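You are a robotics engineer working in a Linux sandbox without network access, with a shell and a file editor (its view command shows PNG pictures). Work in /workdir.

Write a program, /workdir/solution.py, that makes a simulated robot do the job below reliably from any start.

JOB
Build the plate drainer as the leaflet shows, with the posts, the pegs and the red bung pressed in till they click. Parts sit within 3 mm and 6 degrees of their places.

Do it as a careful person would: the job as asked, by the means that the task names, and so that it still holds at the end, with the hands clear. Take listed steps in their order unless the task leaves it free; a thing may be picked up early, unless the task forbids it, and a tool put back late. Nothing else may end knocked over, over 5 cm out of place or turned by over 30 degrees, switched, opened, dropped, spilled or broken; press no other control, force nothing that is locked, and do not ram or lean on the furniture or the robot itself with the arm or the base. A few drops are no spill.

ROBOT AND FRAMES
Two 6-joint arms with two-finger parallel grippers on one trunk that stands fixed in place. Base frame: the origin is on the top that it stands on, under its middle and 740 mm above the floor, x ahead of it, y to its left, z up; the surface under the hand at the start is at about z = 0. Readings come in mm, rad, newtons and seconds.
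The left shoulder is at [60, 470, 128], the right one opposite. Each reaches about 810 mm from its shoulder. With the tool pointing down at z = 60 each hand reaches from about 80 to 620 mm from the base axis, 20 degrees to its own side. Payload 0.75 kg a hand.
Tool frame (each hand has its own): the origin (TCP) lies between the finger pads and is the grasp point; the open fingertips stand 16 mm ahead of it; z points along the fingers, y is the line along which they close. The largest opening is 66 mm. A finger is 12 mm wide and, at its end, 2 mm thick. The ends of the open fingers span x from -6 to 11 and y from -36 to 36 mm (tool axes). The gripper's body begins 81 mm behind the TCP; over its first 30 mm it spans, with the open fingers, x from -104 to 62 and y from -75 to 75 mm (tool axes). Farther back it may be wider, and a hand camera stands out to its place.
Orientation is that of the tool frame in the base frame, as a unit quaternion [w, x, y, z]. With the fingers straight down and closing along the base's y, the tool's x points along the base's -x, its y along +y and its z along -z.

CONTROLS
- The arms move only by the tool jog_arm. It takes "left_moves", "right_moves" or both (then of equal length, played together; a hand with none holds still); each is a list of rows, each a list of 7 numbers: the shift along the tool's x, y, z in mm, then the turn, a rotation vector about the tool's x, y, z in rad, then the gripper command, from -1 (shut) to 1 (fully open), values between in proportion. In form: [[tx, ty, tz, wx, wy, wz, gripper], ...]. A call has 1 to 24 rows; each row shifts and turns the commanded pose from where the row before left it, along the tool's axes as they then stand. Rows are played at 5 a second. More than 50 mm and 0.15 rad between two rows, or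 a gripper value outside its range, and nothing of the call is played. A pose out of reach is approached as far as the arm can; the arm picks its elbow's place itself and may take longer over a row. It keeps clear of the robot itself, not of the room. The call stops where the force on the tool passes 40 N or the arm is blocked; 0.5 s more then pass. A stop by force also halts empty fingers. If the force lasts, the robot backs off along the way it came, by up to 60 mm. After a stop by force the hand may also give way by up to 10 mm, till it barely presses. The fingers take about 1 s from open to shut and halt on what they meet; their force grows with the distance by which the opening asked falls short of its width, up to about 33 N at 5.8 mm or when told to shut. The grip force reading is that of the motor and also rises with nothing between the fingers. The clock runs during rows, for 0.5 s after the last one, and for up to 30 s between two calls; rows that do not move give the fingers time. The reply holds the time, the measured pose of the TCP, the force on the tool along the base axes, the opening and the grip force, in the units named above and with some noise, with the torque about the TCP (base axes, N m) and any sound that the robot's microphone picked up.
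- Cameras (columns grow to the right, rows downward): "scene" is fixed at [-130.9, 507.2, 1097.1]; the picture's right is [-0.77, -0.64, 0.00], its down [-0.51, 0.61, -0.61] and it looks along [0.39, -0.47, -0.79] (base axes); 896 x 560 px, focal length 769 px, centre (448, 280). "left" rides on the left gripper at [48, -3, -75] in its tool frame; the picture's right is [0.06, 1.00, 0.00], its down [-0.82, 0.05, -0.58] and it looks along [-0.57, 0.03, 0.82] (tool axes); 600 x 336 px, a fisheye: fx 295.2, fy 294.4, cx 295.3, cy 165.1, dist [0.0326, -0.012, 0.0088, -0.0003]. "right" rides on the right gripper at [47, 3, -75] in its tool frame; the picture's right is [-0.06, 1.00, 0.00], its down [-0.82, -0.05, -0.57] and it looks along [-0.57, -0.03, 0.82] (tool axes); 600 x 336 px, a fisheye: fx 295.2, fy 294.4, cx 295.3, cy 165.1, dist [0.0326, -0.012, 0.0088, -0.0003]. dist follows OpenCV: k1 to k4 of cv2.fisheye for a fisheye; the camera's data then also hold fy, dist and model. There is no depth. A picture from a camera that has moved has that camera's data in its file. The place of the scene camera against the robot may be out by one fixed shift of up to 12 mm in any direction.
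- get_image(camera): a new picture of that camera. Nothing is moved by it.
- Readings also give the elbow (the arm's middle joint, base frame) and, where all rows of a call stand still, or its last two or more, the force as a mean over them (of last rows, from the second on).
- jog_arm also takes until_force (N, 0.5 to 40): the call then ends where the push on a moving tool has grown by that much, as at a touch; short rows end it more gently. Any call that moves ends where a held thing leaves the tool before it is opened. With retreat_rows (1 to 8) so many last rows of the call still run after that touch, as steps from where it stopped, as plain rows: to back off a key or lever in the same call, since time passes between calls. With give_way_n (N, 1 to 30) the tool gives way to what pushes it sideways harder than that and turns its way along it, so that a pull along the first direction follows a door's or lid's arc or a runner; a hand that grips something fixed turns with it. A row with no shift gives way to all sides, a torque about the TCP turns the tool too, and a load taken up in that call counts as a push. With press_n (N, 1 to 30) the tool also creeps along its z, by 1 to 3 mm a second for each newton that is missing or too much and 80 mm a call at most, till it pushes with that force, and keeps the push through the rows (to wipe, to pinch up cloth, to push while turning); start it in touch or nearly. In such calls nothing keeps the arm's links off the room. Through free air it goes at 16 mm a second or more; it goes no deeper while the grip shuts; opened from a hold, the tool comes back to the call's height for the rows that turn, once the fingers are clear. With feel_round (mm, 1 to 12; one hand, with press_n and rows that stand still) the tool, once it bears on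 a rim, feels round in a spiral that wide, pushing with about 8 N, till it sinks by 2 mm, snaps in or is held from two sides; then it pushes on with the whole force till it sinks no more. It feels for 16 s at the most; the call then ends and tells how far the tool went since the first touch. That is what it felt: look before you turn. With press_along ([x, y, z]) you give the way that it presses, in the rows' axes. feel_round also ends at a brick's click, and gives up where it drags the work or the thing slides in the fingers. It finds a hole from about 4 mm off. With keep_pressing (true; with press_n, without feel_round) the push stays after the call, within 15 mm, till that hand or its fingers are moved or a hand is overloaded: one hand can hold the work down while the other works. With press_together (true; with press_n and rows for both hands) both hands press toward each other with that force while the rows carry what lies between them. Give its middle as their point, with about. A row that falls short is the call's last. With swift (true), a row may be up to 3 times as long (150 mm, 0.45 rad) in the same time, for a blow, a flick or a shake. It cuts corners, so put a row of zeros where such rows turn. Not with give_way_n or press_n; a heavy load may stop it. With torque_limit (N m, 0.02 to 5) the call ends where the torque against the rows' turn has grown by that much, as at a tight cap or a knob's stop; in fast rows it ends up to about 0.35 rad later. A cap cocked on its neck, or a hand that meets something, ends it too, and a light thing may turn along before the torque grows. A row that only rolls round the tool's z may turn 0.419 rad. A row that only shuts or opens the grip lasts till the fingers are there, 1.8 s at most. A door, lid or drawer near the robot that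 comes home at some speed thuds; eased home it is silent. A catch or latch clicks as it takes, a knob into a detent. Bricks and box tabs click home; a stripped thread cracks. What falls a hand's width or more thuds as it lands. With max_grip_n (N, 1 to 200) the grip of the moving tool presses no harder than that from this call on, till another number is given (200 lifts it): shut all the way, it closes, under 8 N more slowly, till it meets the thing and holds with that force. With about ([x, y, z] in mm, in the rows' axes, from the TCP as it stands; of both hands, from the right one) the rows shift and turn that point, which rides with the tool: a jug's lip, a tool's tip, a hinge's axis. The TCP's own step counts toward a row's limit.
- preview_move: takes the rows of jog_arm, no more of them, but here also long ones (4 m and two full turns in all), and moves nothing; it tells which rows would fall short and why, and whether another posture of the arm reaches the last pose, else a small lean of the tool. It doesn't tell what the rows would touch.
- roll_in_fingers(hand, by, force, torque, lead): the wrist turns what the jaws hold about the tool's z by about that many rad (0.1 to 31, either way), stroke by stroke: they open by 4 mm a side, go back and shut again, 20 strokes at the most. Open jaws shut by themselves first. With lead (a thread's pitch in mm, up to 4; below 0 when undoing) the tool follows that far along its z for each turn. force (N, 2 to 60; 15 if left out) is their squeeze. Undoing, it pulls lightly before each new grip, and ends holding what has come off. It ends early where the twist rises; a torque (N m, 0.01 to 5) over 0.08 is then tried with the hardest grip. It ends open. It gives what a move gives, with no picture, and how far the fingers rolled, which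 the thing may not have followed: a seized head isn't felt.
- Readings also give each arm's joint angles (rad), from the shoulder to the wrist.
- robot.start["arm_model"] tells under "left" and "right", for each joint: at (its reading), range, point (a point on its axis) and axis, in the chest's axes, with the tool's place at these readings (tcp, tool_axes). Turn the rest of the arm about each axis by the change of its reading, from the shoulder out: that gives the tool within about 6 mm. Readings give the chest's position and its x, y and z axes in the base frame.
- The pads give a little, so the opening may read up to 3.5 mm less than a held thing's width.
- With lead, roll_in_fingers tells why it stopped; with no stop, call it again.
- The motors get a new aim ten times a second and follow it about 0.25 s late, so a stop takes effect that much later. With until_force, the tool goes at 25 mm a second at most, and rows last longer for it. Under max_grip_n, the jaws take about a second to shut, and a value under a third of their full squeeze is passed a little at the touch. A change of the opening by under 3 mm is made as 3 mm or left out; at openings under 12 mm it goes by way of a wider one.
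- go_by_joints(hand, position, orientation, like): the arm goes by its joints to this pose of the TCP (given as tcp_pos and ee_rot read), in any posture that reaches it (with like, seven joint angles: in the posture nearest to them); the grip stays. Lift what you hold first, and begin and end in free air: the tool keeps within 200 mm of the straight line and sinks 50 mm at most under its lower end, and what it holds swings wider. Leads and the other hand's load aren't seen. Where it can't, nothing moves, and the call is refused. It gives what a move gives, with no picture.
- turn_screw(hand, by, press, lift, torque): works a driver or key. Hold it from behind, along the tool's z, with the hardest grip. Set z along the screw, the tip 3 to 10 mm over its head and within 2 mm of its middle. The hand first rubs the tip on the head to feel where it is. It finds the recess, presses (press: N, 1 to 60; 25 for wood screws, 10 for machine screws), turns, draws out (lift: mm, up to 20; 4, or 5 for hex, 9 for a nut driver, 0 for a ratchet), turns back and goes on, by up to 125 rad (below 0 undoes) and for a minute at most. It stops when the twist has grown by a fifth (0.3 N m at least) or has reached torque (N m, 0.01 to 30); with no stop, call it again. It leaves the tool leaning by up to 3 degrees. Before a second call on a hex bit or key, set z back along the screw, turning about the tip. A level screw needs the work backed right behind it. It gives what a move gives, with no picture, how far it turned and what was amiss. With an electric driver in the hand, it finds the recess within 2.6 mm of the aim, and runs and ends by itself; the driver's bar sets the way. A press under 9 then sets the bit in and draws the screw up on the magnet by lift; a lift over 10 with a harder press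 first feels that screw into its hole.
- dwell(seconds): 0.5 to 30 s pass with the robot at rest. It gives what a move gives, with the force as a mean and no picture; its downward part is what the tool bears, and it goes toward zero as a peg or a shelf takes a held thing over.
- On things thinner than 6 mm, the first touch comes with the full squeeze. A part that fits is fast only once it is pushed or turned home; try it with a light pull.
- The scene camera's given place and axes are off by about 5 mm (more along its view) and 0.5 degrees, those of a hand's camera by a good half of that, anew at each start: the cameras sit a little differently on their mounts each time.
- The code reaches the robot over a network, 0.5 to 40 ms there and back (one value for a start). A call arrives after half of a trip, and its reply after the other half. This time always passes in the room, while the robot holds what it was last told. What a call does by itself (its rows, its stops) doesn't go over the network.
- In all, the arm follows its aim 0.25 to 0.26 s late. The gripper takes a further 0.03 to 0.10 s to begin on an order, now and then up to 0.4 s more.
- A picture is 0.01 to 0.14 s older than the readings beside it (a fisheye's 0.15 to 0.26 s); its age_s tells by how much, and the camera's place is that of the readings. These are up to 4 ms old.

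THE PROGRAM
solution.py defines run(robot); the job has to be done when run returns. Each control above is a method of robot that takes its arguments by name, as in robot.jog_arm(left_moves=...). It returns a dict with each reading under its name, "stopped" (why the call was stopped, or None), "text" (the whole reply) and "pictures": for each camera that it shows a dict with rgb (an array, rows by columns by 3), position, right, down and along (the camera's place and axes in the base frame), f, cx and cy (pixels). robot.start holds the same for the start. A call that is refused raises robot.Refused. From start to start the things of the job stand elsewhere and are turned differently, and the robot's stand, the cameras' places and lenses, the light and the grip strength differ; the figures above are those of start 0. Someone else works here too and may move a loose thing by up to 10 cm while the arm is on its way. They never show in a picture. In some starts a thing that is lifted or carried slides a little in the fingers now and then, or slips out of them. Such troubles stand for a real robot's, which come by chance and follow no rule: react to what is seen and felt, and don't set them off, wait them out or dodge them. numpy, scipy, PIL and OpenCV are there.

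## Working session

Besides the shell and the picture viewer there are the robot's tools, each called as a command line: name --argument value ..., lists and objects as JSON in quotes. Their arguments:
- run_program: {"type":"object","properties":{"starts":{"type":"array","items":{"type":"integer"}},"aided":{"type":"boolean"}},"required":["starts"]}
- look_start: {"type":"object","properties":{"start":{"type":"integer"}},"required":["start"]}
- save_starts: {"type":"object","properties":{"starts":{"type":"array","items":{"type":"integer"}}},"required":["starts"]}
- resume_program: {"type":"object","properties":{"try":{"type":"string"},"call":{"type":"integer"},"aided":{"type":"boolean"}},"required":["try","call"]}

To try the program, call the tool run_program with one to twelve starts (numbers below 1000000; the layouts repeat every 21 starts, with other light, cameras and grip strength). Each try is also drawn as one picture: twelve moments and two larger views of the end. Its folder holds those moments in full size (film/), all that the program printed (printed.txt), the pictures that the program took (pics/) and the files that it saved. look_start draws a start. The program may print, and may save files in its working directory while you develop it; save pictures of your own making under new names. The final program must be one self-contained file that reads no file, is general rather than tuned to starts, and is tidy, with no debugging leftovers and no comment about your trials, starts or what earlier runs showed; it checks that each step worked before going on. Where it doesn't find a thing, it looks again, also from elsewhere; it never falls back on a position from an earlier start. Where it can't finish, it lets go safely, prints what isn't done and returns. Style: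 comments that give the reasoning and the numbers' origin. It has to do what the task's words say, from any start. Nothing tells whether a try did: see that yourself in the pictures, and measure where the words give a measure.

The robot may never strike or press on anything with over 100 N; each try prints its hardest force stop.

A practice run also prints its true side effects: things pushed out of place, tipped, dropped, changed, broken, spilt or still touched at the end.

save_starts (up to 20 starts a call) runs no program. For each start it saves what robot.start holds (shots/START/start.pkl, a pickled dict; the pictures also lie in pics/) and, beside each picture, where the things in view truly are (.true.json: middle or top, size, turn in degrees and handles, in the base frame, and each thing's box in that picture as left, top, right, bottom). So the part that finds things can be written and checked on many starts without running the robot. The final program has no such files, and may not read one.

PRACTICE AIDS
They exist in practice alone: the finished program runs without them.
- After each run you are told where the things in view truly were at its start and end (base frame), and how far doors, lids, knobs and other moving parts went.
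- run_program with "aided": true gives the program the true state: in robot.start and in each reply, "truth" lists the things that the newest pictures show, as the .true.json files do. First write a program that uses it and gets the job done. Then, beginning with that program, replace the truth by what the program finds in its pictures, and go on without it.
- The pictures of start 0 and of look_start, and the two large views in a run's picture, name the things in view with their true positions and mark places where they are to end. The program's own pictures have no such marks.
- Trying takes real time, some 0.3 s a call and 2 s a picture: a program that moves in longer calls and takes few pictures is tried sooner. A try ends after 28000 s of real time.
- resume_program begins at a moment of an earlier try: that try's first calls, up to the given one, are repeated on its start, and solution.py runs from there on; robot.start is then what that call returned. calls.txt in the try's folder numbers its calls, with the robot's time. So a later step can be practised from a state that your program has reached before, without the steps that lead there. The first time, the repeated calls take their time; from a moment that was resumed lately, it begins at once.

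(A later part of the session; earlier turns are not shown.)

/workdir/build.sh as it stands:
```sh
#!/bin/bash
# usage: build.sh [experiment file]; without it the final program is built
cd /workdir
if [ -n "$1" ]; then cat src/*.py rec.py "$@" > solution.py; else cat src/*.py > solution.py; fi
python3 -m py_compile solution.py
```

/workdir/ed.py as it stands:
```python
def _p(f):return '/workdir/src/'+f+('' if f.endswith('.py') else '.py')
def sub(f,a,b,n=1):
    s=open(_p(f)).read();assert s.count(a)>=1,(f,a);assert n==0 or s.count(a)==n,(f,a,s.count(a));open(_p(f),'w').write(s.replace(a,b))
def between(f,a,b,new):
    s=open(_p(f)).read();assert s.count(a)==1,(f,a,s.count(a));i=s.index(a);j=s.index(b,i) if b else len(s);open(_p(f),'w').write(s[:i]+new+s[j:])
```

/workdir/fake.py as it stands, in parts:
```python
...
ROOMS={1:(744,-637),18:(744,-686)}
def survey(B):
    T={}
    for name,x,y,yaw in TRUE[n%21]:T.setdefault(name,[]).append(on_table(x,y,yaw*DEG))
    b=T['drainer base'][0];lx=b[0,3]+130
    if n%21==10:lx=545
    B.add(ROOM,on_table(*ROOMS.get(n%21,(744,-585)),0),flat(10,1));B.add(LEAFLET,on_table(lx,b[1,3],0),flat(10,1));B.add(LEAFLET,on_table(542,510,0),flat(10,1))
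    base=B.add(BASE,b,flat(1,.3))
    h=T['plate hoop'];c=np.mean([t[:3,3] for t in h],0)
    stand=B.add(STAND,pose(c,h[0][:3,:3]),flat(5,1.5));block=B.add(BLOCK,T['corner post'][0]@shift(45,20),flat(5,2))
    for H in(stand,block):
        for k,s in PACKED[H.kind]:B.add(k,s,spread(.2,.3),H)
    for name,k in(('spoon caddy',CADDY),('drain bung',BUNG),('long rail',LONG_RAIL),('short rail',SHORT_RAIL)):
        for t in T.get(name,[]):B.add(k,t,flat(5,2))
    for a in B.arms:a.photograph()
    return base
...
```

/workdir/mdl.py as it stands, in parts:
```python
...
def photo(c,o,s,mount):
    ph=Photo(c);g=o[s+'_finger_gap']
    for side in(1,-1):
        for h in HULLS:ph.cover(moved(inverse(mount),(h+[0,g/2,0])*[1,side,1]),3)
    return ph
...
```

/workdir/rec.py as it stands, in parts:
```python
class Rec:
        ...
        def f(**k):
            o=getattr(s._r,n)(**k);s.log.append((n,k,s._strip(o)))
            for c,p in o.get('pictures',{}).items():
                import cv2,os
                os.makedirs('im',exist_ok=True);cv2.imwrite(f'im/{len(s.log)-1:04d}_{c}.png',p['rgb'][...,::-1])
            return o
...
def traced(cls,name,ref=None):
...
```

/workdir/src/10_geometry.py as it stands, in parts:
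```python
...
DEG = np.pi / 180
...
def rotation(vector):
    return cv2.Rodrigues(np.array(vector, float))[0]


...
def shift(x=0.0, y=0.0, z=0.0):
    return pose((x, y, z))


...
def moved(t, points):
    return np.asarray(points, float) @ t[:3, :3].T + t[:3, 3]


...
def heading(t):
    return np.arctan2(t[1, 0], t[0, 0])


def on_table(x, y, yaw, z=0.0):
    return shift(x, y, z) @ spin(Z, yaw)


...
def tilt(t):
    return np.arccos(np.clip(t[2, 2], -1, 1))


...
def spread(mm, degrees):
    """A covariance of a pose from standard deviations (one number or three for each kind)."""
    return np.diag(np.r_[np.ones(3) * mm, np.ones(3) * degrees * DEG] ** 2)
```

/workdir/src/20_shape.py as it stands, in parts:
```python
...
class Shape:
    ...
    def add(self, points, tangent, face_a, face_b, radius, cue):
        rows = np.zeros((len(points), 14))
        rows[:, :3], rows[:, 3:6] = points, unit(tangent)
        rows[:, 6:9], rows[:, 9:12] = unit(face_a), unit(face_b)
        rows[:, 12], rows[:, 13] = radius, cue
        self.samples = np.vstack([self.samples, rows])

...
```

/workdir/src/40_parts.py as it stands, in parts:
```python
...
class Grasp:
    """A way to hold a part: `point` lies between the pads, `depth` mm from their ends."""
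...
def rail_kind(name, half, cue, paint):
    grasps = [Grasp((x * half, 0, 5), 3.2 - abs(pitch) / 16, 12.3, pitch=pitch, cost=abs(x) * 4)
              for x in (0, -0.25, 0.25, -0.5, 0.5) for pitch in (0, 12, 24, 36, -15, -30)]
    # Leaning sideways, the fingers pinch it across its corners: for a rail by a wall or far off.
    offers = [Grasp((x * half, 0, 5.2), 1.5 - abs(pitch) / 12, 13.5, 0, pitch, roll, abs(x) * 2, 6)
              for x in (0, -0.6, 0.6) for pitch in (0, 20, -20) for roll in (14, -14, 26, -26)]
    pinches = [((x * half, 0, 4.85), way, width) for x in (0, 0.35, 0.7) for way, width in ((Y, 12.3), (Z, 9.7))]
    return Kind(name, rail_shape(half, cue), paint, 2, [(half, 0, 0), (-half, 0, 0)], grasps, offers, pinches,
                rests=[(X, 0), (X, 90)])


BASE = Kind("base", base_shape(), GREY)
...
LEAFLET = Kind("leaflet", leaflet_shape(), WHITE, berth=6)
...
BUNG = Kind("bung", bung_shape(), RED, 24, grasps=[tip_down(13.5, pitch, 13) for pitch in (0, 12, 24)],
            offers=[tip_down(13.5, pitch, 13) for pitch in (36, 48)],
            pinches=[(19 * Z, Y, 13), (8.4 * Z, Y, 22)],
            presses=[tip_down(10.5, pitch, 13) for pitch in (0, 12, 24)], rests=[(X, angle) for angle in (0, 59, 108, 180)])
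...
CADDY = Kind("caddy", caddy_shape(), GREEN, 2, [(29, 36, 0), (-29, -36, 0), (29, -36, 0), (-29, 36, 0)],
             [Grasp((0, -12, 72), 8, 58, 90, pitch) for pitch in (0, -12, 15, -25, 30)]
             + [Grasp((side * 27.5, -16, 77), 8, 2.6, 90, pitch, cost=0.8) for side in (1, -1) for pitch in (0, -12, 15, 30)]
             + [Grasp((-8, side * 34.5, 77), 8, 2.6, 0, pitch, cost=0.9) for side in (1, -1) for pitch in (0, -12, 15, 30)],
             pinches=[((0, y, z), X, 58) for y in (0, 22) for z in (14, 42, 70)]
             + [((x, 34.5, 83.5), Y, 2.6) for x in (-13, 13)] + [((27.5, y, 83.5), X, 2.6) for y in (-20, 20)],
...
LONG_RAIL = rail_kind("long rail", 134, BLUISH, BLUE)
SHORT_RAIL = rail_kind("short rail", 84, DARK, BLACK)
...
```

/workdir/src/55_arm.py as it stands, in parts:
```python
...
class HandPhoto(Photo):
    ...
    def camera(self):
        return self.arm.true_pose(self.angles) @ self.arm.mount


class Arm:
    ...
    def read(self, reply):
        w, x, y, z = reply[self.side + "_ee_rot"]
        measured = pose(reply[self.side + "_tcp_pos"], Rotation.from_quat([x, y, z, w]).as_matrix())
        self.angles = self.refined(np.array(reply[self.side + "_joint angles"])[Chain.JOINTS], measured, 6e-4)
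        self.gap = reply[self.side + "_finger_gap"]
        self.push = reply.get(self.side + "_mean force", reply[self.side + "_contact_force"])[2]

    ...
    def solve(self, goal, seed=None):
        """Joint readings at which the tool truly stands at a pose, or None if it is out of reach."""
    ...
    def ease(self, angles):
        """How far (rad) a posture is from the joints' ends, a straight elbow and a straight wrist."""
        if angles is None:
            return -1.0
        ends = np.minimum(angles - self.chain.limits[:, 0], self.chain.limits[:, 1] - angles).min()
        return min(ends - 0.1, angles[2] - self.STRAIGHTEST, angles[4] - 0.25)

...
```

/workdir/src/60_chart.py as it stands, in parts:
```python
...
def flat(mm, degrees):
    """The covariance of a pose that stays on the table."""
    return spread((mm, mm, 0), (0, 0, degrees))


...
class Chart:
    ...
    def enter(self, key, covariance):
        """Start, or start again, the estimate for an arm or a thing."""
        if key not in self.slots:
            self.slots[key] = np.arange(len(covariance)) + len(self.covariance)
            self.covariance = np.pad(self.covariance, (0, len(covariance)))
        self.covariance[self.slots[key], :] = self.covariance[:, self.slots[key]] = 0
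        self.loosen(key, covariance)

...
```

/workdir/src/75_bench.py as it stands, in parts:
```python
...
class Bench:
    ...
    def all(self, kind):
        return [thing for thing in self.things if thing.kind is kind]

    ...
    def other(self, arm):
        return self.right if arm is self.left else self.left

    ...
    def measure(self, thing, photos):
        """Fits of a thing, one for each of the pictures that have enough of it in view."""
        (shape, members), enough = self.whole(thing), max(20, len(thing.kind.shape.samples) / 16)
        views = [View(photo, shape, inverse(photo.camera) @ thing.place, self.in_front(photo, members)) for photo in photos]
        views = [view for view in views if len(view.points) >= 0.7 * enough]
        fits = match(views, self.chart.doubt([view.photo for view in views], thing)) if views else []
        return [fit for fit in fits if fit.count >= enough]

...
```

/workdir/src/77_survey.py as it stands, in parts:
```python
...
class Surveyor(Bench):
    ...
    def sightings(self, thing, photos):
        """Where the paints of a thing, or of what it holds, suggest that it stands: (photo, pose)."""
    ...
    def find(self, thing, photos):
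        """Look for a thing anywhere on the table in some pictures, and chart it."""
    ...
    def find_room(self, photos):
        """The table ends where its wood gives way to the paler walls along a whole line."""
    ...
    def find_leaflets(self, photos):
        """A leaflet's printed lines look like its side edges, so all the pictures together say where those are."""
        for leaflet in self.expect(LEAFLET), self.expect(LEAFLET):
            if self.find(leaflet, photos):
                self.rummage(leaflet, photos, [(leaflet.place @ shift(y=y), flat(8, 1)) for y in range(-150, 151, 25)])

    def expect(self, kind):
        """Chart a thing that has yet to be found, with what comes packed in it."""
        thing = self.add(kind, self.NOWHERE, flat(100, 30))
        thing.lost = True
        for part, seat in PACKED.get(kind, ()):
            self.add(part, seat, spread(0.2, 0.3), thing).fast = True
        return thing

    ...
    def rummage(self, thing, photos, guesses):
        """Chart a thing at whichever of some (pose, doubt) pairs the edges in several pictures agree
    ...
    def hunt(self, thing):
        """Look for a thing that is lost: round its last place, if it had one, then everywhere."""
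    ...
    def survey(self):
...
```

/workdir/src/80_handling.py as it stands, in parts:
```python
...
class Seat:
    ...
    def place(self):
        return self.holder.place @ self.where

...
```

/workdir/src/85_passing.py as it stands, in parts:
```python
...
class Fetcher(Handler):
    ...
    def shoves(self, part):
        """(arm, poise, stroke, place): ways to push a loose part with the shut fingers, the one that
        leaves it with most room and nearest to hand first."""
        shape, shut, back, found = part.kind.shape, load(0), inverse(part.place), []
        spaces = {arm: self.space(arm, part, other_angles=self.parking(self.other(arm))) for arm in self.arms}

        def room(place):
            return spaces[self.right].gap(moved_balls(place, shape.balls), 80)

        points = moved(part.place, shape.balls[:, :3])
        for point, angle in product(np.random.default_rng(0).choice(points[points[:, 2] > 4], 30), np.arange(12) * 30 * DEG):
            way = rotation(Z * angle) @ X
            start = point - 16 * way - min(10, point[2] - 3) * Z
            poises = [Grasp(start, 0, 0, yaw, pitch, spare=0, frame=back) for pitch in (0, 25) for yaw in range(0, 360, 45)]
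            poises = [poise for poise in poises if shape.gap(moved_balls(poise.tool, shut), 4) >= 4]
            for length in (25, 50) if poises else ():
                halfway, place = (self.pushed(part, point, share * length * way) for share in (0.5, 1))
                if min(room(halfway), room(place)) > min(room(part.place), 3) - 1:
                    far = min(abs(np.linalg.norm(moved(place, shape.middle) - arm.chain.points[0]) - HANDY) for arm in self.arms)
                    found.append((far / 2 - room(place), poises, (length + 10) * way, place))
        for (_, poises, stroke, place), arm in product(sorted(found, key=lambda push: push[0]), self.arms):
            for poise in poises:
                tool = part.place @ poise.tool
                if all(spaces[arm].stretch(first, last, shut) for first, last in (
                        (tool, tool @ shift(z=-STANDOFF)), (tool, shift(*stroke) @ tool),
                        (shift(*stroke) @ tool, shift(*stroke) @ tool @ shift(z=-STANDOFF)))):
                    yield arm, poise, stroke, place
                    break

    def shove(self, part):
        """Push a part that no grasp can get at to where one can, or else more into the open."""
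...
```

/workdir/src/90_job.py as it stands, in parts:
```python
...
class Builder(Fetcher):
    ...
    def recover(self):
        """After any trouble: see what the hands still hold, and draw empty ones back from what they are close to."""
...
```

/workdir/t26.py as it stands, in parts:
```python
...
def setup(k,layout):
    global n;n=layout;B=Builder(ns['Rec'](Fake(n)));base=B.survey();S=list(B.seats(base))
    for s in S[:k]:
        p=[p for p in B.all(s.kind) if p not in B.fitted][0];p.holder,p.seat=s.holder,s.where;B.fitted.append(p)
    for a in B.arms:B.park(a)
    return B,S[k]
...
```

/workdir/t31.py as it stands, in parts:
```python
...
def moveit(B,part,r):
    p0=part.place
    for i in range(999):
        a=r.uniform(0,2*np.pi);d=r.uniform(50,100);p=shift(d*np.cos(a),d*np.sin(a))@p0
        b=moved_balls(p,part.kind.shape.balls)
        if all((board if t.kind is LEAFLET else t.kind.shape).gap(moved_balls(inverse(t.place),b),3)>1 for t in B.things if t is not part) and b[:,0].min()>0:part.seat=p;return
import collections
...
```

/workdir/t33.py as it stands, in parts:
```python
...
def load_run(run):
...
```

```bash
cd /workdir && cat > t34.py <<'EOF'
from t33 import *
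import t33
for run in sys.argv[1:]:
    B,photos=load_run(run);base=B.expect(BASE);B.find(base,photos);B.find_room(photos)
    for i in range(4):
        t=B.expect(LEAFLET)
        if not B.find(t,photos):print('none');break
        print(run,t.place[:2,3],heading(t.place)/DEG);p=t.place
        for y in range(-150,151,25):
            t.seat=p@shift(y=y);B.chart.enter(t,flat(8,1));F=B.measure(t,photos);F1=[f for ph in photos for f in B.measure(t,[ph])]
            print('  ',y,round(sum(f.merit for f in F),1),round(sum(f.merit for f in F1),1),[(f.photo.n,f.count,round(float(f.support),2)) for f in F],(F[0].photo.camera@F[0].place)[:2,3] if F else '')
        t.seat=p
EOF
python3 t34.py runs/023_start99 runs/017_start86
```

```text
runs/023_start99 [541.1 508.9] -0.16425668429386223
   -150 -9.8 -7.9 [(7, 47, 0.4), (11, 68, 0.48), (14, 20, 0.12), (16, 38, 0.02), (18, 112, 0.29), (20, 91, 0.3), (22, 27, 0.02)] [541.  371.2]
   -125 -9.0 -4.9 [(7, 46, 0.41), (11, 69, 0.48), (14, 20, 0.1), (16, 37, 0.01), (18, 111, 0.3), (20, 91, 0.3), (22, 25, 0.01)] [541.2 379.2]
   -100 1.3 1.9 [(7, 44, 0.44), (11, 70, 0.55), (16, 34, 0.01), (18, 108, 0.33), (20, 91, 0.33)] [540.9 418.1]
   -75 8.5 5.8 [(7, 41, 0.48), (11, 67, 0.62), (16, 30, 0.04), (18, 104, 0.39), (20, 82, 0.39)] [541.  454.8]
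   -50 43.0 22.2 [(7, 37, 0.8), (11, 58, 0.85), (16, 28, 0.76), (18, 99, 0.71), (20, 71, 0.64)] [540.9 509.4]
   -25 43.5 36.8 [(7, 37, 0.8), (11, 58, 0.85), (16, 28, 0.77), (18, 99, 0.71), (20, 71, 0.64)] [541.1 509.7]
   0 43.9 44.4 [(7, 37, 0.8), (11, 58, 0.85), (16, 28, 0.77), (18, 99, 0.72), (20, 70, 0.66)] [541.2 510. ]
   25 44.1 38.8 [(7, 37, 0.8), (11, 58, 0.85), (16, 28, 0.78), (18, 98, 0.72), (20, 71, 0.65)] [541.3 510.2]
   50 39.6 21.8 [(7, 37, 0.8), (11, 58, 0.85), (18, 98, 0.72), (20, 71, 0.66)] [541.4 510.6]
   75 44.6 22.2 [(7, 37, 0.8), (11, 58, 0.85), (16, 28, 0.79), (18, 98, 0.73), (20, 71, 0.66)] [541.6 510.8]
   100 20.0 20.5 [(7, 24, 0.45), (11, 44, 0.74), (18, 63, 0.62), (20, 71, 0.57)] [541.5 604.7]
   125 15.4 17.1 [(11, 38, 0.75), (16, 20, 0.34), (18, 64, 0.59), (20, 78, 0.48)] [540.4 635.9]
   150 16.0 17.2 [(11, 36, 0.81), (18, 59, 0.6), (20, 84, 0.48)] [540.4 654.9]
runs/023_start99 [ 540.2 -179.1] -0.06243757530536371
   -150 44.6 40.3 [(3, 37, 0.87), (5, 56, 0.69), (7, 93, 0.67), (9, 23, 0.72), (11, 31, 0.94), (18, 49, 0.67), (22, 50, 0.49)] [ 538.2 -301.4]
   -125 44.9 47.4 [(3, 37, 0.87), (5, 56, 0.7), (7, 93, 0.67), (9, 23, 0.72), (11, 31, 0.94), (18, 49, 0.68), (22, 50, 0.49)] [ 538.2 -301.1]
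   -100 43.9 47.1 [(3, 40, 0.88), (5, 59, 0.59), (7, 92, 0.7), (9, 23, 0.72), (11, 31, 0.94), (16, 23, 0.17), (18, 55, 0.65), (22, 48, 0.51)] [ 538.2 -274.1]
   -75 44.9 49.3 [(3, 45, 0.85), (5, 49, 0.67), (7, 94, 0.72), (9, 22, 0.74), (11, 30, 0.93), (16, 26, 0.11), (18, 70, 0.59), (22, 46, 0.54)] [ 538.3 -240.7]
   -50 67.1 50.5 [(3, 53, 0.92), (5, 59, 0.78), (7, 119, 0.73), (9, 34, 0.86), (11, 31, 0.95), (14, 24, 0.86), (16, 32, 0.21), (18, 94, 0.55), (22, 63, 0.57)] [ 538.6 -180. ]
   -25 69.0 69.1 [(3, 53, 0.93), (5, 59, 0.79), (7, 119, 0.74), (9, 34, 0.87), (11, 31, 0.96), (14, 24, 0.85), (16, 32, 0.23), (18, 94, 0.57), (22, 63, 0.57)] [ 538.4 -179.4]
   0 69.1 81.2 [(3, 53, 0.93), (5, 59, 0.79), (7, 118, 0.75), (9, 34, 0.87), (11, 31, 0.95), (14, 24, 0.85), (16, 32, 0.23), (18, 96, 0.57), (22, 64, 0.55)] [ 538.4 -179.3]
   25 68.9 68.6 [(3, 53, 0.93), (5, 59, 0.78), (7, 118, 0.75), (9, 34, 0.88), (11, 31, 0.94), (14, 24, 0.85), (16, 33, 0.24), (18, 96, 0.56), (22, 65, 0.55)] [ 538.5 -179.3]
   50 68.7 39.9 [(3, 53, 0.93), (5, 59, 0.78), (7, 118, 0.75), (9, 34, 0.88), (11, 31, 0.94), (14, 24, 0.85), (16, 33, 0.24), (18, 96, 0.56), (22, 65, 0.55)] [ 538.5 -179.3]
   75 32.9 32.6 [(3, 46, 0.83), (5, 53, 0.53), (7, 115, 0.58), (9, 31, 0.45), (11, 41, 0.7), (14, 32, 0.66), (16, 40, 0.18), (18, 102, 0.42), (22, 75, 0.35)] [ 538.6 -114.6]
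   100 17.5 29.0 [(3, 43, 0.81), (5, 50, 0.49), (7, 113, 0.53), (9, 28, 0.33), (11, 49, 0.51), (14, 35, 0.6), (16, 43, 0.17), (18, 103, 0.36), (20, 24, 0.03), (22, 71, 0.32)] [538.8 -85.8]
   125 16.6 25.1 [(3, 37, 0.81), (5, 46, 0.54), (7, 111, 0.52), (9, 20, 0.48), (11, 61, 0.46), (14, 41, 0.52), (16, 46, 0.18), (18, 106, 0.35), (20, 34, 0.05), (22, 59, 0.36)] [539.  -42.8]
   150 16.5 18.5 [(3, 37, 0.82), (5, 46, 0.54), (7, 111, 0.52), (9, 20, 0.48), (11, 61, 0.46), (14, 41, 0.52), (16, 46, 0.18), (18, 106, 0.35), (20, 34, 0.05), (22, 59, 0.36)] [539.  -42.8]
none
runs/017_start86 [ 536.3 -184.3] -0.24178353156520735
   -150 37.8 36.1 [(3, 33, 0.67), (5, 61, 0.67), (7, 81, 0.68), (11, 27, 0.96), (18, 46, 0.73), (22, 52, 0.52)] [ 534.7 -303.6]
   -125 37.6 42.4 [(3, 32, 0.65), (5, 61, 0.68), (7, 81, 0.68), (11, 27, 0.95), (18, 46, 0.73), (22, 52, 0.52)] [ 534.8 -303.2]
   -100 38.7 38.4 [(3, 32, 0.66), (5, 59, 0.6), (7, 86, 0.64), (9, 20, 0.64), (11, 27, 0.95), (18, 46, 0.76), (22, 50, 0.57)] [ 535.  -282.5]
   -75 34.4 34.5 [(3, 37, 0.57), (5, 59, 0.57), (7, 92, 0.62), (11, 27, 0.95), (18, 47, 0.74), (22, 49, 0.55)] [ 535.2 -266.5]
   -50 57.5 35.8 [(3, 25, 0.96), (5, 56, 0.8), (7, 107, 0.71), (9, 30, 0.82), (11, 38, 0.85), (16, 29, 0.31), (18, 87, 0.6), (22, 43, 0.79)] [ 535.8 -182.7]
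   -25 57.5 57.3 [(3, 26, 0.96), (5, 56, 0.8), (7, 107, 0.71), (9, 30, 0.83), (11, 38, 0.85), (16, 29, 0.3), (18, 87, 0.58), (22, 43, 0.79)] [ 535.9 -182.6]
   0 56.7 68.3 [(3, 25, 0.95), (5, 56, 0.82), (7, 106, 0.73), (9, 30, 0.84), (11, 39, 0.81), (16, 29, 0.33), (18, 88, 0.54), (22, 44, 0.76)] [ 535.9 -181.9]
   25 56.7 59.0 [(3, 25, 0.95), (5, 56, 0.82), (7, 106, 0.74), (9, 30, 0.84), (11, 39, 0.81), (16, 29, 0.33), (18, 88, 0.54), (22, 44, 0.76)] [ 535.9 -181.9]
   50 56.8 28.8 [(3, 26, 0.96), (5, 56, 0.81), (7, 107, 0.73), (9, 30, 0.85), (11, 38, 0.85), (16, 29, 0.3), (18, 87, 0.55), (22, 43, 0.77)] [ 536.  -182.2]
   75 21.6 24.6 [(5, 50, 0.62), (7, 102, 0.56), (9, 24, 0.43), (11, 55, 0.48), (14, 25, 0.67), (16, 35, 0.24), (18, 94, 0.4), (22, 63, 0.41)] [ 538.7 -117. ]
   100 21.7 15.7 [(5, 50, 0.63), (7, 102, 0.56), (9, 24, 0.42), (11, 55, 0.48), (14, 25, 0.67), (16, 35, 0.24), (18, 94, 0.4), (22, 63, 0.4)] [ 538.7 -116.9]
   125 10.6 11.6 [(5, 44, 0.66), (7, 97, 0.59), (11, 60, 0.39), (14, 31, 0.57), (16, 43, 0.23), (18, 99, 0.31), (20, 21, 0.08), (22, 68, 0.3)] [538.9 -70.2]
   150 6.2 6.1 [(5, 42, 0.6), (7, 98, 0.5), (11, 61, 0.39), (14, 34, 0.51), (16, 43, 0.21), (18, 99, 0.33), (20, 25, 0.05), (22, 66, 0.33)] [539.  -44.9]
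runs/017_start86 [ 250.7 1114.3] -0.36990524313320267
   -150 7.3 7.3 [(20, 83, 0.58)] [249.8 968.3]
   -125 7.7 7.7 [(20, 82, 0.6)] [249.9 987.6]
   -100 8.5 8.5 [(20, 81, 0.62)] [ 250.1 1021. ]
   -75 8.8 8.8 [(20, 80, 0.64)] [ 250.2 1033.6]
   -50 8.3 8.3 [(20, 79, 0.63)] [ 250.3 1065.7]
   -25 8.2 8.2 [(20, 78, 0.63)] [ 250.5 1090. ]
   0 8.6 8.6 [(20, 76, 0.65)] [ 250.7 1115.4]
   25 8.4 8.4 [(20, 75, 0.64)] [ 250.8 1140.4]
   50 8.7 8.7 [(20, 74, 0.66)] [ 251.  1165.9]
   75 8.8 8.8 [(20, 73, 0.67)] [ 251.2 1190.2]
   100 8.9 8.9 [(20, 72, 0.68)] [ 251.3 1214.9]
   125 9.0 9.0 [(20, 71, 0.68)] [ 251.5 1240.1]
   150 9.1 9.1 [(20, 70, 0.69)] [ 251.7 1265.4]
runs/017_start86 [542.1 506.1] -0.26918909576757727
   -150 -16.8 -14.2 [(7, 33, 0.27), (11, 64, 0.43), (14, 25, 0.33), (16, 42, 0.14), (18, 81, 0.15), (20, 74, 0.22), (22, 37, 0.04)] [541.8 355.2]
   -125 -10.8 -11.6 [(7, 31, 0.27), (11, 58, 0.45), (14, 22, 0.37), (16, 38, 0.15), (18, 73, 0.15), (20, 75, 0.33), (22, 28, 0.04)] [541.8 390.3]
   -100 -7.9 -8.3 [(7, 29, 0.29), (11, 54, 0.5), (16, 35, 0.18), (18, 67, 0.17), (20, 79, 0.33), (22, 23, 0.03)] [542.  417.6]
   -75 -5.1 -3.7 [(7, 28, 0.28), (11, 51, 0.52), (16, 34, 0.19), (18, 65, 0.2), (20, 78, 0.38), (22, 21, 0.01)] [542.1 431. ]
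   -50 28.7 2.8 [(7, 21, 0.81), (11, 39, 0.88), (16, 25, 0.83), (18, 57, 0.65), (20, 59, 0.62)] [543.  505.7]
   -25 28.7 24.9 [(7, 21, 0.82), (11, 39, 0.88), (16, 25, 0.83), (18, 57, 0.64), (20, 59, 0.63)] [543.1 505.8]
   0 28.1 32.4 [(7, 21, 0.82), (11, 39, 0.89), (16, 25, 0.83), (18, 56, 0.64), (20, 59, 0.6)] [543.2 506.2]
   25 28.1 24.0 [(7, 21, 0.82), (11, 39, 0.88), (16, 25, 0.84), (18, 57, 0.63), (20, 59, 0.6)] [543.4 506.4]
   50 24.8 13.0 [(11, 39, 0.88), (16, 25, 0.84), (18, 56, 0.64), (20, 59, 0.62)] [543.2 506.3]
   75 10.9 11.6 [(11, 26, 0.68), (18, 35, 0.43), (20, 57, 0.65)] [541.9 583.4]
   100 11.6 11.8 [(11, 23, 0.76), (18, 26, 0.51), (20, 59, 0.64)] [542.2 608.5]
   125 6.8 10.1 [(18, 24, 0.47), (20, 61, 0.59)] [541.7 633. ]
   150 8.2 7.7 [(18, 27, 0.52), (20, 62, 0.62)] [542.  648.4]
runs/017_start86 [ 535.8 -412.4] -0.38299103899241527
   -150 9.9 -4.2 [(3, 23, 0.5), (5, 34, 0.44), (7, 74, 0.47), (9, 34, 0.6), (18, 28, 0.48), (22, 51, 0.32)] [ 534.2 -505.7]
   -125 12.6 -0.0 [(3, 23, 0.5), (5, 34, 0.45), (7, 73, 0.47), (9, 33, 0.61), (11, 22, 0.69), (18, 28, 0.48), (22, 51, 0.31)] [ 533.9 -505.3]
   -100 12.7 14.9 [(3, 23, 0.5), (5, 34, 0.46), (7, 72, 0.47), (9, 33, 0.61), (11, 22, 0.69), (18, 29, 0.46), (22, 50, 0.32)] [ 533.6 -505.1]
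   -75 16.4 19.6 [(3, 26, 0.53), (5, 36, 0.5), (7, 78, 0.43), (9, 29, 0.63), (11, 25, 0.79), (18, 30, 0.58), (22, 54, 0.36)] [ 533.8 -485.2]
   -50 19.2 22.2 [(3, 28, 0.62), (5, 39, 0.5), (7, 84, 0.46), (9, 21, 0.66), (11, 31, 0.74), (18, 33, 0.6), (22, 58, 0.36)] [ 534.2 -455.9]
   -25 28.6 18.1 [(3, 32, 0.67), (5, 46, 0.61), (7, 94, 0.59), (11, 33, 0.75), (18, 38, 0.65), (22, 53, 0.46)] [ 534.5 -405.2]
   0 28.3 30.8 [(3, 32, 0.67), (5, 43, 0.61), (7, 93, 0.59), (11, 33, 0.75), (18, 37, 0.66), (22, 53, 0.47)] [ 534.5 -405.1]
   25 26.1 28.3 [(3, 32, 0.66), (5, 45, 0.53), (7, 96, 0.5), (11, 30, 0.86), (18, 38, 0.7), (22, 52, 0.49)] [ 534.6 -392.9]
   50 32.0 33.1 [(3, 32, 0.66), (5, 51, 0.51), (7, 90, 0.6), (9, 20, 0.65), (11, 27, 0.95), (18, 42, 0.69), (22, 57, 0.48)] [ 534.9 -352.1]
   75 35.7 35.3 [(3, 32, 0.66), (5, 52, 0.54), (7, 82, 0.67), (9, 20, 0.67), (11, 27, 0.95), (18, 44, 0.72), (22, 54, 0.52)] [ 535.2 -324.9]
   100 37.0 38.6 [(3, 32, 0.66), (5, 54, 0.68), (7, 81, 0.68), (11, 27, 0.96), (18, 46, 0.73), (22, 52, 0.52)] [ 535.4 -303.7]
   125 37.2 39.0 [(3, 32, 0.66), (5, 55, 0.64), (7, 86, 0.64), (11, 28, 0.95), (18, 46, 0.76), (22, 50, 0.57)] [ 535.7 -282.8]
   150 34.9 39.0 [(3, 37, 0.57), (5, 54, 0.61), (7, 92, 0.62), (11, 27, 0.96), (18, 46, 0.76), (22, 49, 0.55)] [ 535.9 -266.9]
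```

```bash
cd /workdir && cat > e.py <<'EOF'
from ed import *
between('77_survey','    def find_leaflets(self, photos):','    def expect(self, kind):','''    def find_leaflets(self, photos):
        """A leaflet's printed lines look like its side edges, so all the pictures together say where those are."""
        for leaflet in self.expect(LEAFLET), self.expect(LEAFLET):
            places = [place @ shift(y=y) for _, place in self.sightings(leaflet, photos) for y in (-100, 0, 100)]
            guesses = [(place, spread((8, 30, 0), (0, 0, 3))) for place in places
                       if all(np.linalg.norm((place - other.place)[:2, 3]) > 433 for other in self.known if other.kind is LEAFLET)]
            leaflet.lost = not (guesses and self.rummage(leaflet, photos, guesses))

''')
EOF
python3 e.py; grep -n "def find_leaflets" -A12 src/77_survey.py; R=$(for d in runs/01[3578]* runs/02*; do [ -f $d/log.pkl ] && echo $d; done | tr '\n' ' '); echo $R | wc -w; (timeout 575 python3 t33.py -l $(echo $R | cut -d' ' -f1-25) > /tmp/a.txt 2>&1 &); timeout 570 python3 t33.py -l $(echo $R | cut -d' ' -f26-) > /tmp/b.txt 2>&1; sleep 5; cat /tmp/a.txt /tmp/b.txt | sort -k2 -n
```

```text
142:    def find_leaflets(self, photos):
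143-        """A leaflet's printed lines look like its side edges, so all the pictures together say where those are."""
144-        for leaflet in self.expect(LEAFLET), self.expect(LEAFLET):
145-            places = [place @ shift(y=y) for _, place in self.sightings(leaflet, photos) for y in (-100, 0, 100)]
146-            guesses = [(place, spread((8, 30, 0), (0, 0, 3))) for place in places
147-                       if all(np.linalg.norm((place - other.place)[:2, 3]) > 433 for other in self.known if other.kind is LEAFLET)]
148-            leaflet.lost = not (guesses and self.rummage(leaflet, photos, guesses))
149-
150-    def expect(self, kind):
151-        """Chart a thing that has yet to be found, with what comes packed in it."""
152-        thing = self.add(kind, self.NOWHERE, flat(100, 30))
153-        thing.lost = True
154-        for part, seat in PACKED.get(kind, ()):
49
017_start84 0 [ 539 -180] [532 508] cpu 27
018_start84 0 [ 541 -171] [530 516] cpu 18
013_start65 2 [ 538 -181] [539 504] cpu 10
021_start2 2 [ 536 -176] [539 511] cpu 13
013_start66 3 [532 518] [ 538 -168] cpu 18
018_start87 3 [ 534 -176] [526 514] cpu 17
022_start3 3 [540 513] [ 542 -173] cpu 10
013_start67 4 [ 545 -178] [543 509] cpu 15
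018_start88 4 [ 548 -182] [552 508] cpu 17
022_start4 4 [ 547 -172] [543 514] cpu 10
018_start89 5 [ 535 -175] [529 519] cpu 16
021_start5 5 [ 538 -169] [532 517] cpu 24
013_start69 6 [ 542 -170] [546 515] cpu 12
018_start90 6 [ 544 -171] [551 518] cpu 15
013_start70 7 [ 538 -176] [540 510] cpu 13
018_start91 7 [ 540 -179] [547 508] cpu 12
021_start7 7 [ 535 -177] [540 509] cpu 24
023_start92 8 [ 544 -173] [545 516] cpu 14
015_start72 9 [ 549 -170] [548 515] cpu 16
023_start93 9 [ 548 -166] [541 520] cpu 17
015_start73 10 [ 544 -168] [539 518] cpu 16
023_start94 10 [ 547 -173] [544 513] cpu 21
015_start74 11 [535 517] [ 511 -209] cpu 14
021_start11 11 [ 514 -199] [533 527] cpu 17
023_start95 11 [ 516 -203] [532 525] cpu 21
015_start75 12 [ 536 -167] [535 518] cpu 20
021_start12 12 [ 535 -164] [532 522] cpu 19
022_start12 12 [ 537 -170] [538 515] cpu 23
023_start96 12 [ 538 -175] [537 520] cpu 26
015_start76 13 [ 535 -177] [537 507] cpu 26
017_start76 13 [ 535 -180] [541 504] cpu 22
021_start13 13 [ 535 -170] [533 516] cpu 20
023_start97 13 [ 540 -179] [546 507] cpu 21
015_start77 14 [ 542 -178] [544 508] cpu 28
023_start98 14 [ 536 -174] [538 512] cpu 25
015_start78 15 [ 542 -172] [542 514] cpu 21
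023_start99 15 [ 539 -177] [538 510] cpu 26
015_start79 16 [ 545 -180] [544 506] cpu 21
017_start79 16 [ 544 -176] [541 510] cpu 21
022_start16 16 [ 544 -181] [543 505] cpu 15
015_start80 17 [ 538 -203] [551 510] cpu 18
017_start80 17 [ 537 -203] [552 511] cpu 26
015_start81 18 [ 522 -252] [549 412] cpu 17
015_start82 19 [ 550 -173] [548 513] cpu 15
017_start82 19 [ 549 -175] [547 511] cpu 23
015_start83 20 [ 526 -200] [537 514] cpu 18
017_start83 20 [ 522 -201] [532 512] cpu 25
```

```bash
cd /workdir && cat > e.py <<'EOF'
s=open('fake.py').read()
s=s.replace("B.add(LEAFLET,on_table(lx,b[1,3],0),flat(10,1));B.add(LEAFLET,on_table(542,510,0),flat(10,1))","B.add(LEAFLET,on_table(*{11:(514,-199),17:(538,-203),18:(522,-253),20:(524,-199),1:(546,-224)}.get(n%21,(542,-175)),0),flat(10,1));B.add(LEAFLET,on_table(542,1098+ROOMS.get(n%21,(744,-585))[1],0),flat(10,1))")
open('fake.py','w').write(s)
s=open('t31.py').read()
s=s.replace("all((board if t.kind is LEAFLET else t.kind.shape)","min(np.hypot(p[0,3]-60,abs(p[1,3])-470),999)<690 and all(t.kind.shape")
open('t31.py','w').write(s)
EOF
python3 e.py; ./build.sh none.py; (timeout 560 python3 t31.py 9,105 0,168 15,105 > /tmp/a.txt 2>&1 &) ; timeout 560 python3 t31.py 17,210 > /tmp/b.txt 2>&1; sleep 20; cat /tmp/a.txt /tmp/b.txt | grep -v "out of reach"
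```

```text
Still running in the background as job /tmp/bash_jobs.1000/279c4927bbee (pid 22635).
```

```bash
sleep 15; cat /tmp/a.txt /tmp/b.txt | grep -v "out of reach"
```

```text
caddy [('direct', 105)] 109
bung [('direct', 155), ('g', 13)] 146
   short rail 8 SREACH [676. 162.] 106 [692. 172.] leaf [ 542. -175.] 8
   short rail 10 REACH [ 516. -173.] 91 [ 516. -173.] leaf [ 542. -175.] 5
   short rail 15 SREACH [667. 150.] 93 [675. 171.] leaf [ 542. -175.] 8
   short rail 29 REACH [679. 176.] 106 [679. 176.] leaf [ 542. -175.] 4
   short rail 31 Sg [532. -13.] 91 [535.   8.] leaf [ 542. -175.] 5
   short rail 50 SREACH [671. 157.] 106 [679. 176.] leaf [ 542. -175.] 6
   short rail 52 REACH [ 527. -158.] 91 [ 527. -158.] leaf [ 542. -175.] 3
   short rail 61 REACH [670. 165.] -71 [670. 165.] leaf [ 542. -175.] 3
   short rail 71 REACH [683. 189.] 106 [683. 189.] leaf [ 542. -175.] 3
   short rail 72 REACH [662. 153.] 67 [662. 153.] leaf [ 542. -175.] 4
   short rail 136 REACH [527. -25.] 91 [527. -25.] leaf [ 542. -175.] 2
   short rail 138 Sg [521. -59.] 86 [518. -80.] leaf [ 542. -175.] 5
   short rail 156 REACH [655. 152.] 67 [655. 152.] leaf [ 542. -175.] 3
   short rail 165 REACH [630.  82.] 111 [630.  82.] leaf [ 522. -253.] 4
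```

```bash
cd /workdir && cat > e.py <<'EOF'
from ed import *
sub('85_passing',"for pitch in (0, 25) for yaw in range(0, 360, 45)]","for pitch in (0, 25, 45) for yaw in range(0, 360, 30)]")
sub('40_parts',"for x in (0, -0.6, 0.6) for pitch in (0, 20, -20) for roll in (14, -14, 26, -26)]","for x in (0, -0.6, 0.6) for pitch in (0, 20, -20, 38) for roll in (14, -14, 26, -26)]")
EOF
python3 e.py; ./build.sh none.py; (timeout 500 python3 t31.py 17,1,8 17,1,10 17,1,15 17,1,29 17,1,31 17,1,50 17,1,52 > /tmp/a.txt 2>&1 &) ; timeout 500 python3 t31.py 17,1,61 17,1,71 17,1,72 17,1,136 17,1,138 17,1,156 17,1,165 > /tmp/b.txt 2>&1; sleep 20; cat /tmp/a.txt /tmp/b.txt | grep -v "out of reach"
```

```text
   short rail 8 Sg [676. 162.] 106 [687. 201.] leaf [ 542. -175.] 9
short rail [('Sg', 1)] 9
   short rail 10 REACH [ 516. -173.] 91 [ 516. -173.] leaf [ 542. -175.] 5
short rail [('REACH', 1)] 6
   short rail 15 SSSSREACH [667. 150.] 93 [694. 175.] leaf [ 542. -175.] 33
short rail [('SSSSREACH', 1)] 33
   short rail 29 SSSSREACH [679. 176.] 106 [722. 192.] leaf [ 542. -175.] 29
short rail [('SSSSREACH', 1)] 29
   short rail 31 Sg [532. -13.] 91 [535.   8.] leaf [ 542. -175.] 7
short rail [('Sg', 1)] 7
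   short rail 50 Sg [671. 157.] 106 [665. 180.] leaf [ 542. -175.] 6
short rail [('Sg', 1)] 6
   short rail 52 REACH [ 527. -158.] 91 [ 527. -158.] leaf [ 542. -175.] 4
short rail [('REACH', 1)] 4
   short rail 61 Sg [670. 165.] -71 [675. 184.] leaf [ 542. -175.] 6
short rail [('Sg', 1)] 6
   short rail 71 SSSREACH [683. 189.] 106 [716. 183.] leaf [ 542. -175.] 23
short rail [('SSSREACH', 1)] 23
   short rail 72 SSSSREACH [662. 153.] 67 [698. 171.] leaf [ 542. -175.] 34
short rail [('SSSSREACH', 1)] 34
   short rail 136 SREACH [527. -25.] 91 [527. -50.] leaf [ 542. -175.] 9
short rail [('SREACH', 1)] 9
   short rail 138 Sg [521. -59.] 86 [518. -80.] leaf [ 542. -175.] 6
short rail [('Sg', 1)] 6
   short rail 156 SSSSREACH [655. 152.] 67 [692. 176.] leaf [ 542. -175.] 35
short rail [('SSSSREACH', 1)] 35
   short rail 165 Sg [630.  82.] 111 [636. 101.] leaf [ 522. -253.] 6
short rail [('Sg', 1)] 6
```

```bash
cd /workdir && cat > e.py <<'EOF'
from ed import *
sub('85_passing',"""            way = rotation(Z * angle) @ X
            start = point - 16 * way - min(10, point[2] - 3) * Z
            poises = [Grasp(start, 0, 0, yaw, pitch, spare=0, frame=back) for pitch in (0, 25, 45) for yaw in range(0, 360, 30)]
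""","""            way, low = rotation(Z * angle) @ X, point - min(10, point[2] - 3) * Z
            # Fingers that lean over the part, to draw it in from far off, have to start farther behind it.
            poises = [Grasp(low - behind * way, 0, 0, yaw, pitch, spare=0, frame=back)
                      for pitch, behind in ((0, 16), (25, 16), (45, 30)) for yaw in range(0, 360, 30)]
""")
EOF
python3 e.py; ./build.sh none.py; (timeout 500 python3 t31.py 17,1,8 17,1,10 17,1,15 17,1,29 17,1,31 17,1,50 17,1,52 > /tmp/a.txt 2>&1 &) ; timeout 500 python3 t31.py 17,1,61 17,1,71 17,1,72 17,1,136 17,1,138 17,1,156 17,1,165 > /tmp/b.txt 2>&1; sleep 20; cat /tmp/a.txt /tmp/b.txt | grep -v "out of reach" | grep leaf
```

```text
   short rail 8 Sg [676. 162.] 106 [674. 187.] leaf [ 542. -175.] 10
   short rail 10 REACH [ 516. -173.] 91 [ 516. -173.] leaf [ 542. -175.] 7
   short rail 15 SSSSREACH [667. 150.] 93 [693. 172.] leaf [ 542. -175.] 40
   short rail 29 SSSSREACH [679. 176.] 106 [710. 182.] leaf [ 542. -175.] 38
   short rail 31 Sg [532. -13.] 91 [535.   8.] leaf [ 542. -175.] 7
   short rail 50 Sg [671. 157.] 106 [665. 180.] leaf [ 542. -175.] 7
   short rail 52 REACH [ 527. -158.] 91 [ 527. -158.] leaf [ 542. -175.] 5
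   short rail 61 Sg [670. 165.] -71 [626. 168.] leaf [ 542. -175.] 7
   short rail 71 SSSREACH [683. 189.] 106 [717. 184.] leaf [ 542. -175.] 34
   short rail 72 SSSSREACH [662. 153.] 67 [696. 171.] leaf [ 542. -175.] 41
   short rail 136 SSSREACH [527. -25.] 91 [ 523. -149.] leaf [ 542. -175.] 23
   short rail 138 Sg [521. -59.] 86 [518. -80.] leaf [ 542. -175.] 7
   short rail 156 SSSSREACH [655. 152.] 67 [689. 174.] leaf [ 542. -175.] 37
   short rail 165 Sg [630.  82.] 111 [636. 101.] leaf [ 522. -253.] 9
```

```bash
cd /workdir && cat > t35.py <<'EOF'
import sys;sys.argv=['x'];exec(open('/workdir/t31.py').read())
i=156;r=np.random.default_rng(i);B,seat=setup(17,i%21);parts=[p for p in B.all(seat.kind) if p not in B.fitted];part=parts[r.integers(len(parts))]
moveit(B,part,r);print(part.place[:3,3],heading(part.place)/DEG)
arm=B.left;print(arm.chain.points)
for pitch in (0,25,35,45,55,65):
    for d in range(560,800,5):
        p=arm.chain.points[0]*(1,1,0)+d*np.array([np.cos(-.5),np.sin(-.5),0])+3*Z
        g=Grasp(p,0,0,-.5/DEG,pitch,spare=0)
        if arm.ease(arm.solve(g.tool))<0:break
    print(pitch,d)
for a,poise,stroke,place in islice(B.shoves(part),12):
    t=part.place@poise.tool;print(a.side,t[:3,3],t[:3,2],stroke,place[:2,3],round(heading(place)/DEG))
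EOF
python3 t35.py
```

```text
[654.84 151.54   0.  ] 67.0
[[ 60.1 470.   79.9]
 [ 60.1 470.  127.9]
 [170.5 319.8 370.4]
 [286.3 162.4 413.1]
 [344.1  83.7 434.5]
 [343.1  85.1 329.7]]
0 590
25 685
35 720
45 560
55 560
65 560
left [590.75  62.66  16.79] [ 0.35 -0.61 -0.71] [30.31 17.5   0.  ] [665.72 167.7 ] 74
left [587.41  67.75  16.79] [ 0.35 -0.61 -0.71] [30.31 17.5   0.  ] [666.99 167.95] 74
left [651.56 218.98  16.79] [ 0.61  0.35 -0.71] [30.31 17.5   0.  ] [666.41 168.25] 60
left [595.18  64.45  16.79] [ 0.35 -0.61 -0.71] [30.31 17.5   0.  ] [665.29 167.3 ] 75
left [644.54 212.07  16.79] [ 0.61  0.35 -0.71] [30.31 17.5   0.  ] [666.26 167.77] 59
left [599.93 102.17  16.79] [ 0.35 -0.61 -0.71] [30.31 17.5   0.  ] [671.55 166.56] 74
left [599.93 102.17  16.79] [ 0.35 -0.61 -0.71] [30.31 17.5   0.  ] [671.55 166.56] 74
left [642.34 197.65  16.79] [ 0.61  0.35 -0.71] [30.31 17.5   0.  ] [668.   167.41] 59
left [642.34 197.65  16.79] [ 0.61  0.35 -0.71] [30.31 17.5   0.  ] [668.   167.41] 59
left [601.91 106.85  16.79] [ 0.35 -0.61 -0.71] [30.31 17.5   0.  ] [672.32 166.26] 73
left [647.54 233.98  16.79] [ 0.61  0.35 -0.71] [35.  0.  0.] [664.96 158.28] 57
left [640.36 192.97  16.79] [ 0.61  0.35 -0.71] [30.31 17.5   0.  ] [668.47 167.17] 59
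```

```bash
cd /workdir && cat > e.py <<'EOF'
from ed import *
sub('85_passing',"((0, 16), (25, 16), (45, 30))","((0, 16), (22, 16), (35, 23))")
EOF
python3 e.py; ./build.sh none.py; (timeout 500 python3 t31.py 17,1,8 17,1,10 17,1,15 17,1,29 17,1,31 17,1,50 17,1,52 > /tmp/a.txt 2>&1 &) ; timeout 500 python3 t31.py 17,1,61 17,1,71 17,1,72 17,1,136 17,1,138 17,1,156 17,1,165 > /tmp/b.txt 2>&1; sleep 10; cat /tmp/a.txt /tmp/b.txt | grep -v "out of reach" | grep leaf
```

```text
   short rail 8 Sg [676. 162.] 106 [689. 201.] leaf [ 542. -175.] 11
   short rail 10 REACH [ 516. -173.] 91 [ 516. -173.] leaf [ 542. -175.] 6
   short rail 15 Sdirect [667. 150.] 93 [637. 152.] leaf [ 542. -175.] 5
   short rail 29 SSREACH [679. 176.] 106 [710. 174.] leaf [ 542. -175.] 25
   short rail 31 Sg [532. -13.] 91 [535.   8.] leaf [ 542. -175.] 8
   short rail 50 Sg [671. 157.] 106 [665. 180.] leaf [ 542. -175.] 7
   short rail 52 REACH [ 527. -158.] 91 [ 527. -158.] leaf [ 542. -175.] 5
   short rail 61 Sg [670. 165.] -71 [621. 165.] leaf [ 542. -175.] 6
   short rail 71 SSREACH [683. 189.] 106 [727. 186.] leaf [ 542. -175.] 15
   short rail 72 SSSREACH [662. 153.] 67 [712. 184.] leaf [ 542. -175.] 33
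   short rail 136 SSSREACH [527. -25.] 91 [ 525. -150.] leaf [ 542. -175.] 22
   short rail 138 Sg [521. -59.] 86 [518. -80.] leaf [ 542. -175.] 7
   short rail 156 SSSSREACH [655. 152.] 67 [715. 180.] leaf [ 542. -175.] 38
   short rail 165 SSREACH [630.  82.] 111 [658.  79.] leaf [ 522. -253.] 22
```

```bash
cd /workdir && cat > e.py <<'EOF'
from ed import *
sub('85_passing',"((0, 16), (22, 16), (35, 23))","((0, 16), (22, 20), (36, 32))")
EOF
python3 e.py; ./build.sh none.py; (timeout 500 python3 t31.py 17,1,8 17,1,10 17,1,15 17,1,29 17,1,31 17,1,50 17,1,52 > /tmp/a.txt 2>&1 &) ; timeout 500 python3 t31.py 17,1,61 17,1,71 17,1,72 17,1,136 17,1,138 17,1,156 17,1,165 > /tmp/b.txt 2>&1; sleep 10; cat /tmp/a.txt /tmp/b.txt | grep -v "out of reach" | grep leaf
```

```text
   short rail 8 Sg [676. 162.] 106 [637. 165.] leaf [ 542. -175.] 6
   short rail 10 REACH [ 516. -173.] 91 [ 516. -173.] leaf [ 542. -175.] 7
   short rail 15 Sdirect [667. 150.] 93 [640. 176.] leaf [ 542. -175.] 4
   short rail 29 Sg [679. 176.] 106 [636. 177.] leaf [ 542. -175.] 6
   short rail 31 Sg [532. -13.] 91 [535.   8.] leaf [ 542. -175.] 8
   short rail 50 Sg [671. 157.] 106 [641. 164.] leaf [ 542. -175.] 6
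   short rail 52 REACH [ 527. -158.] 91 [ 527. -158.] leaf [ 542. -175.] 6
   short rail 61 Sg [670. 165.] -71 [655. 168.] leaf [ 542. -175.] 6
   short rail 71 Sg [683. 189.] 106 [640. 190.] leaf [ 542. -175.] 6
   short rail 72 Sg [662. 153.] 67 [613. 151.] leaf [ 542. -175.] 7
   short rail 136 SSSREACH [527. -25.] 91 [ 523. -149.] leaf [ 542. -175.] 23
   short rail 138 Sg [521. -59.] 86 [518. -80.] leaf [ 542. -175.] 8
   short rail 156 Sg [655. 152.] 67 [614. 175.] leaf [ 542. -175.] 5
   short rail 165 Sg [630.  82.] 111 [610.  69.] leaf [ 522. -253.] 6
```

```bash
cd /workdir && cat > plan2.py <<'EOF'
traced(Fetcher,'shove')
def _build(B):
    base=B.survey()
    for k in (SHORT_RAIL,CADDY,BUNG,LONG_RAIL):
        part=max(B.all(k),key=lambda t:t.place[0,3]);p0=part.place
        try:
            B.shove(part);p1=part.place;B.hunt(part)
            print(k.name,*[(moved(p,k.shape.middle).round().tolist(),round(heading(p)/DEG),round(tilt(p)/DEG)) for p in (p0,p1,part.place)])
        except Trouble as e:print(k.name,e);B.recover()
Builder.build=_build
EOF
./build.sh plan2.py
```

```text
(no output)
```

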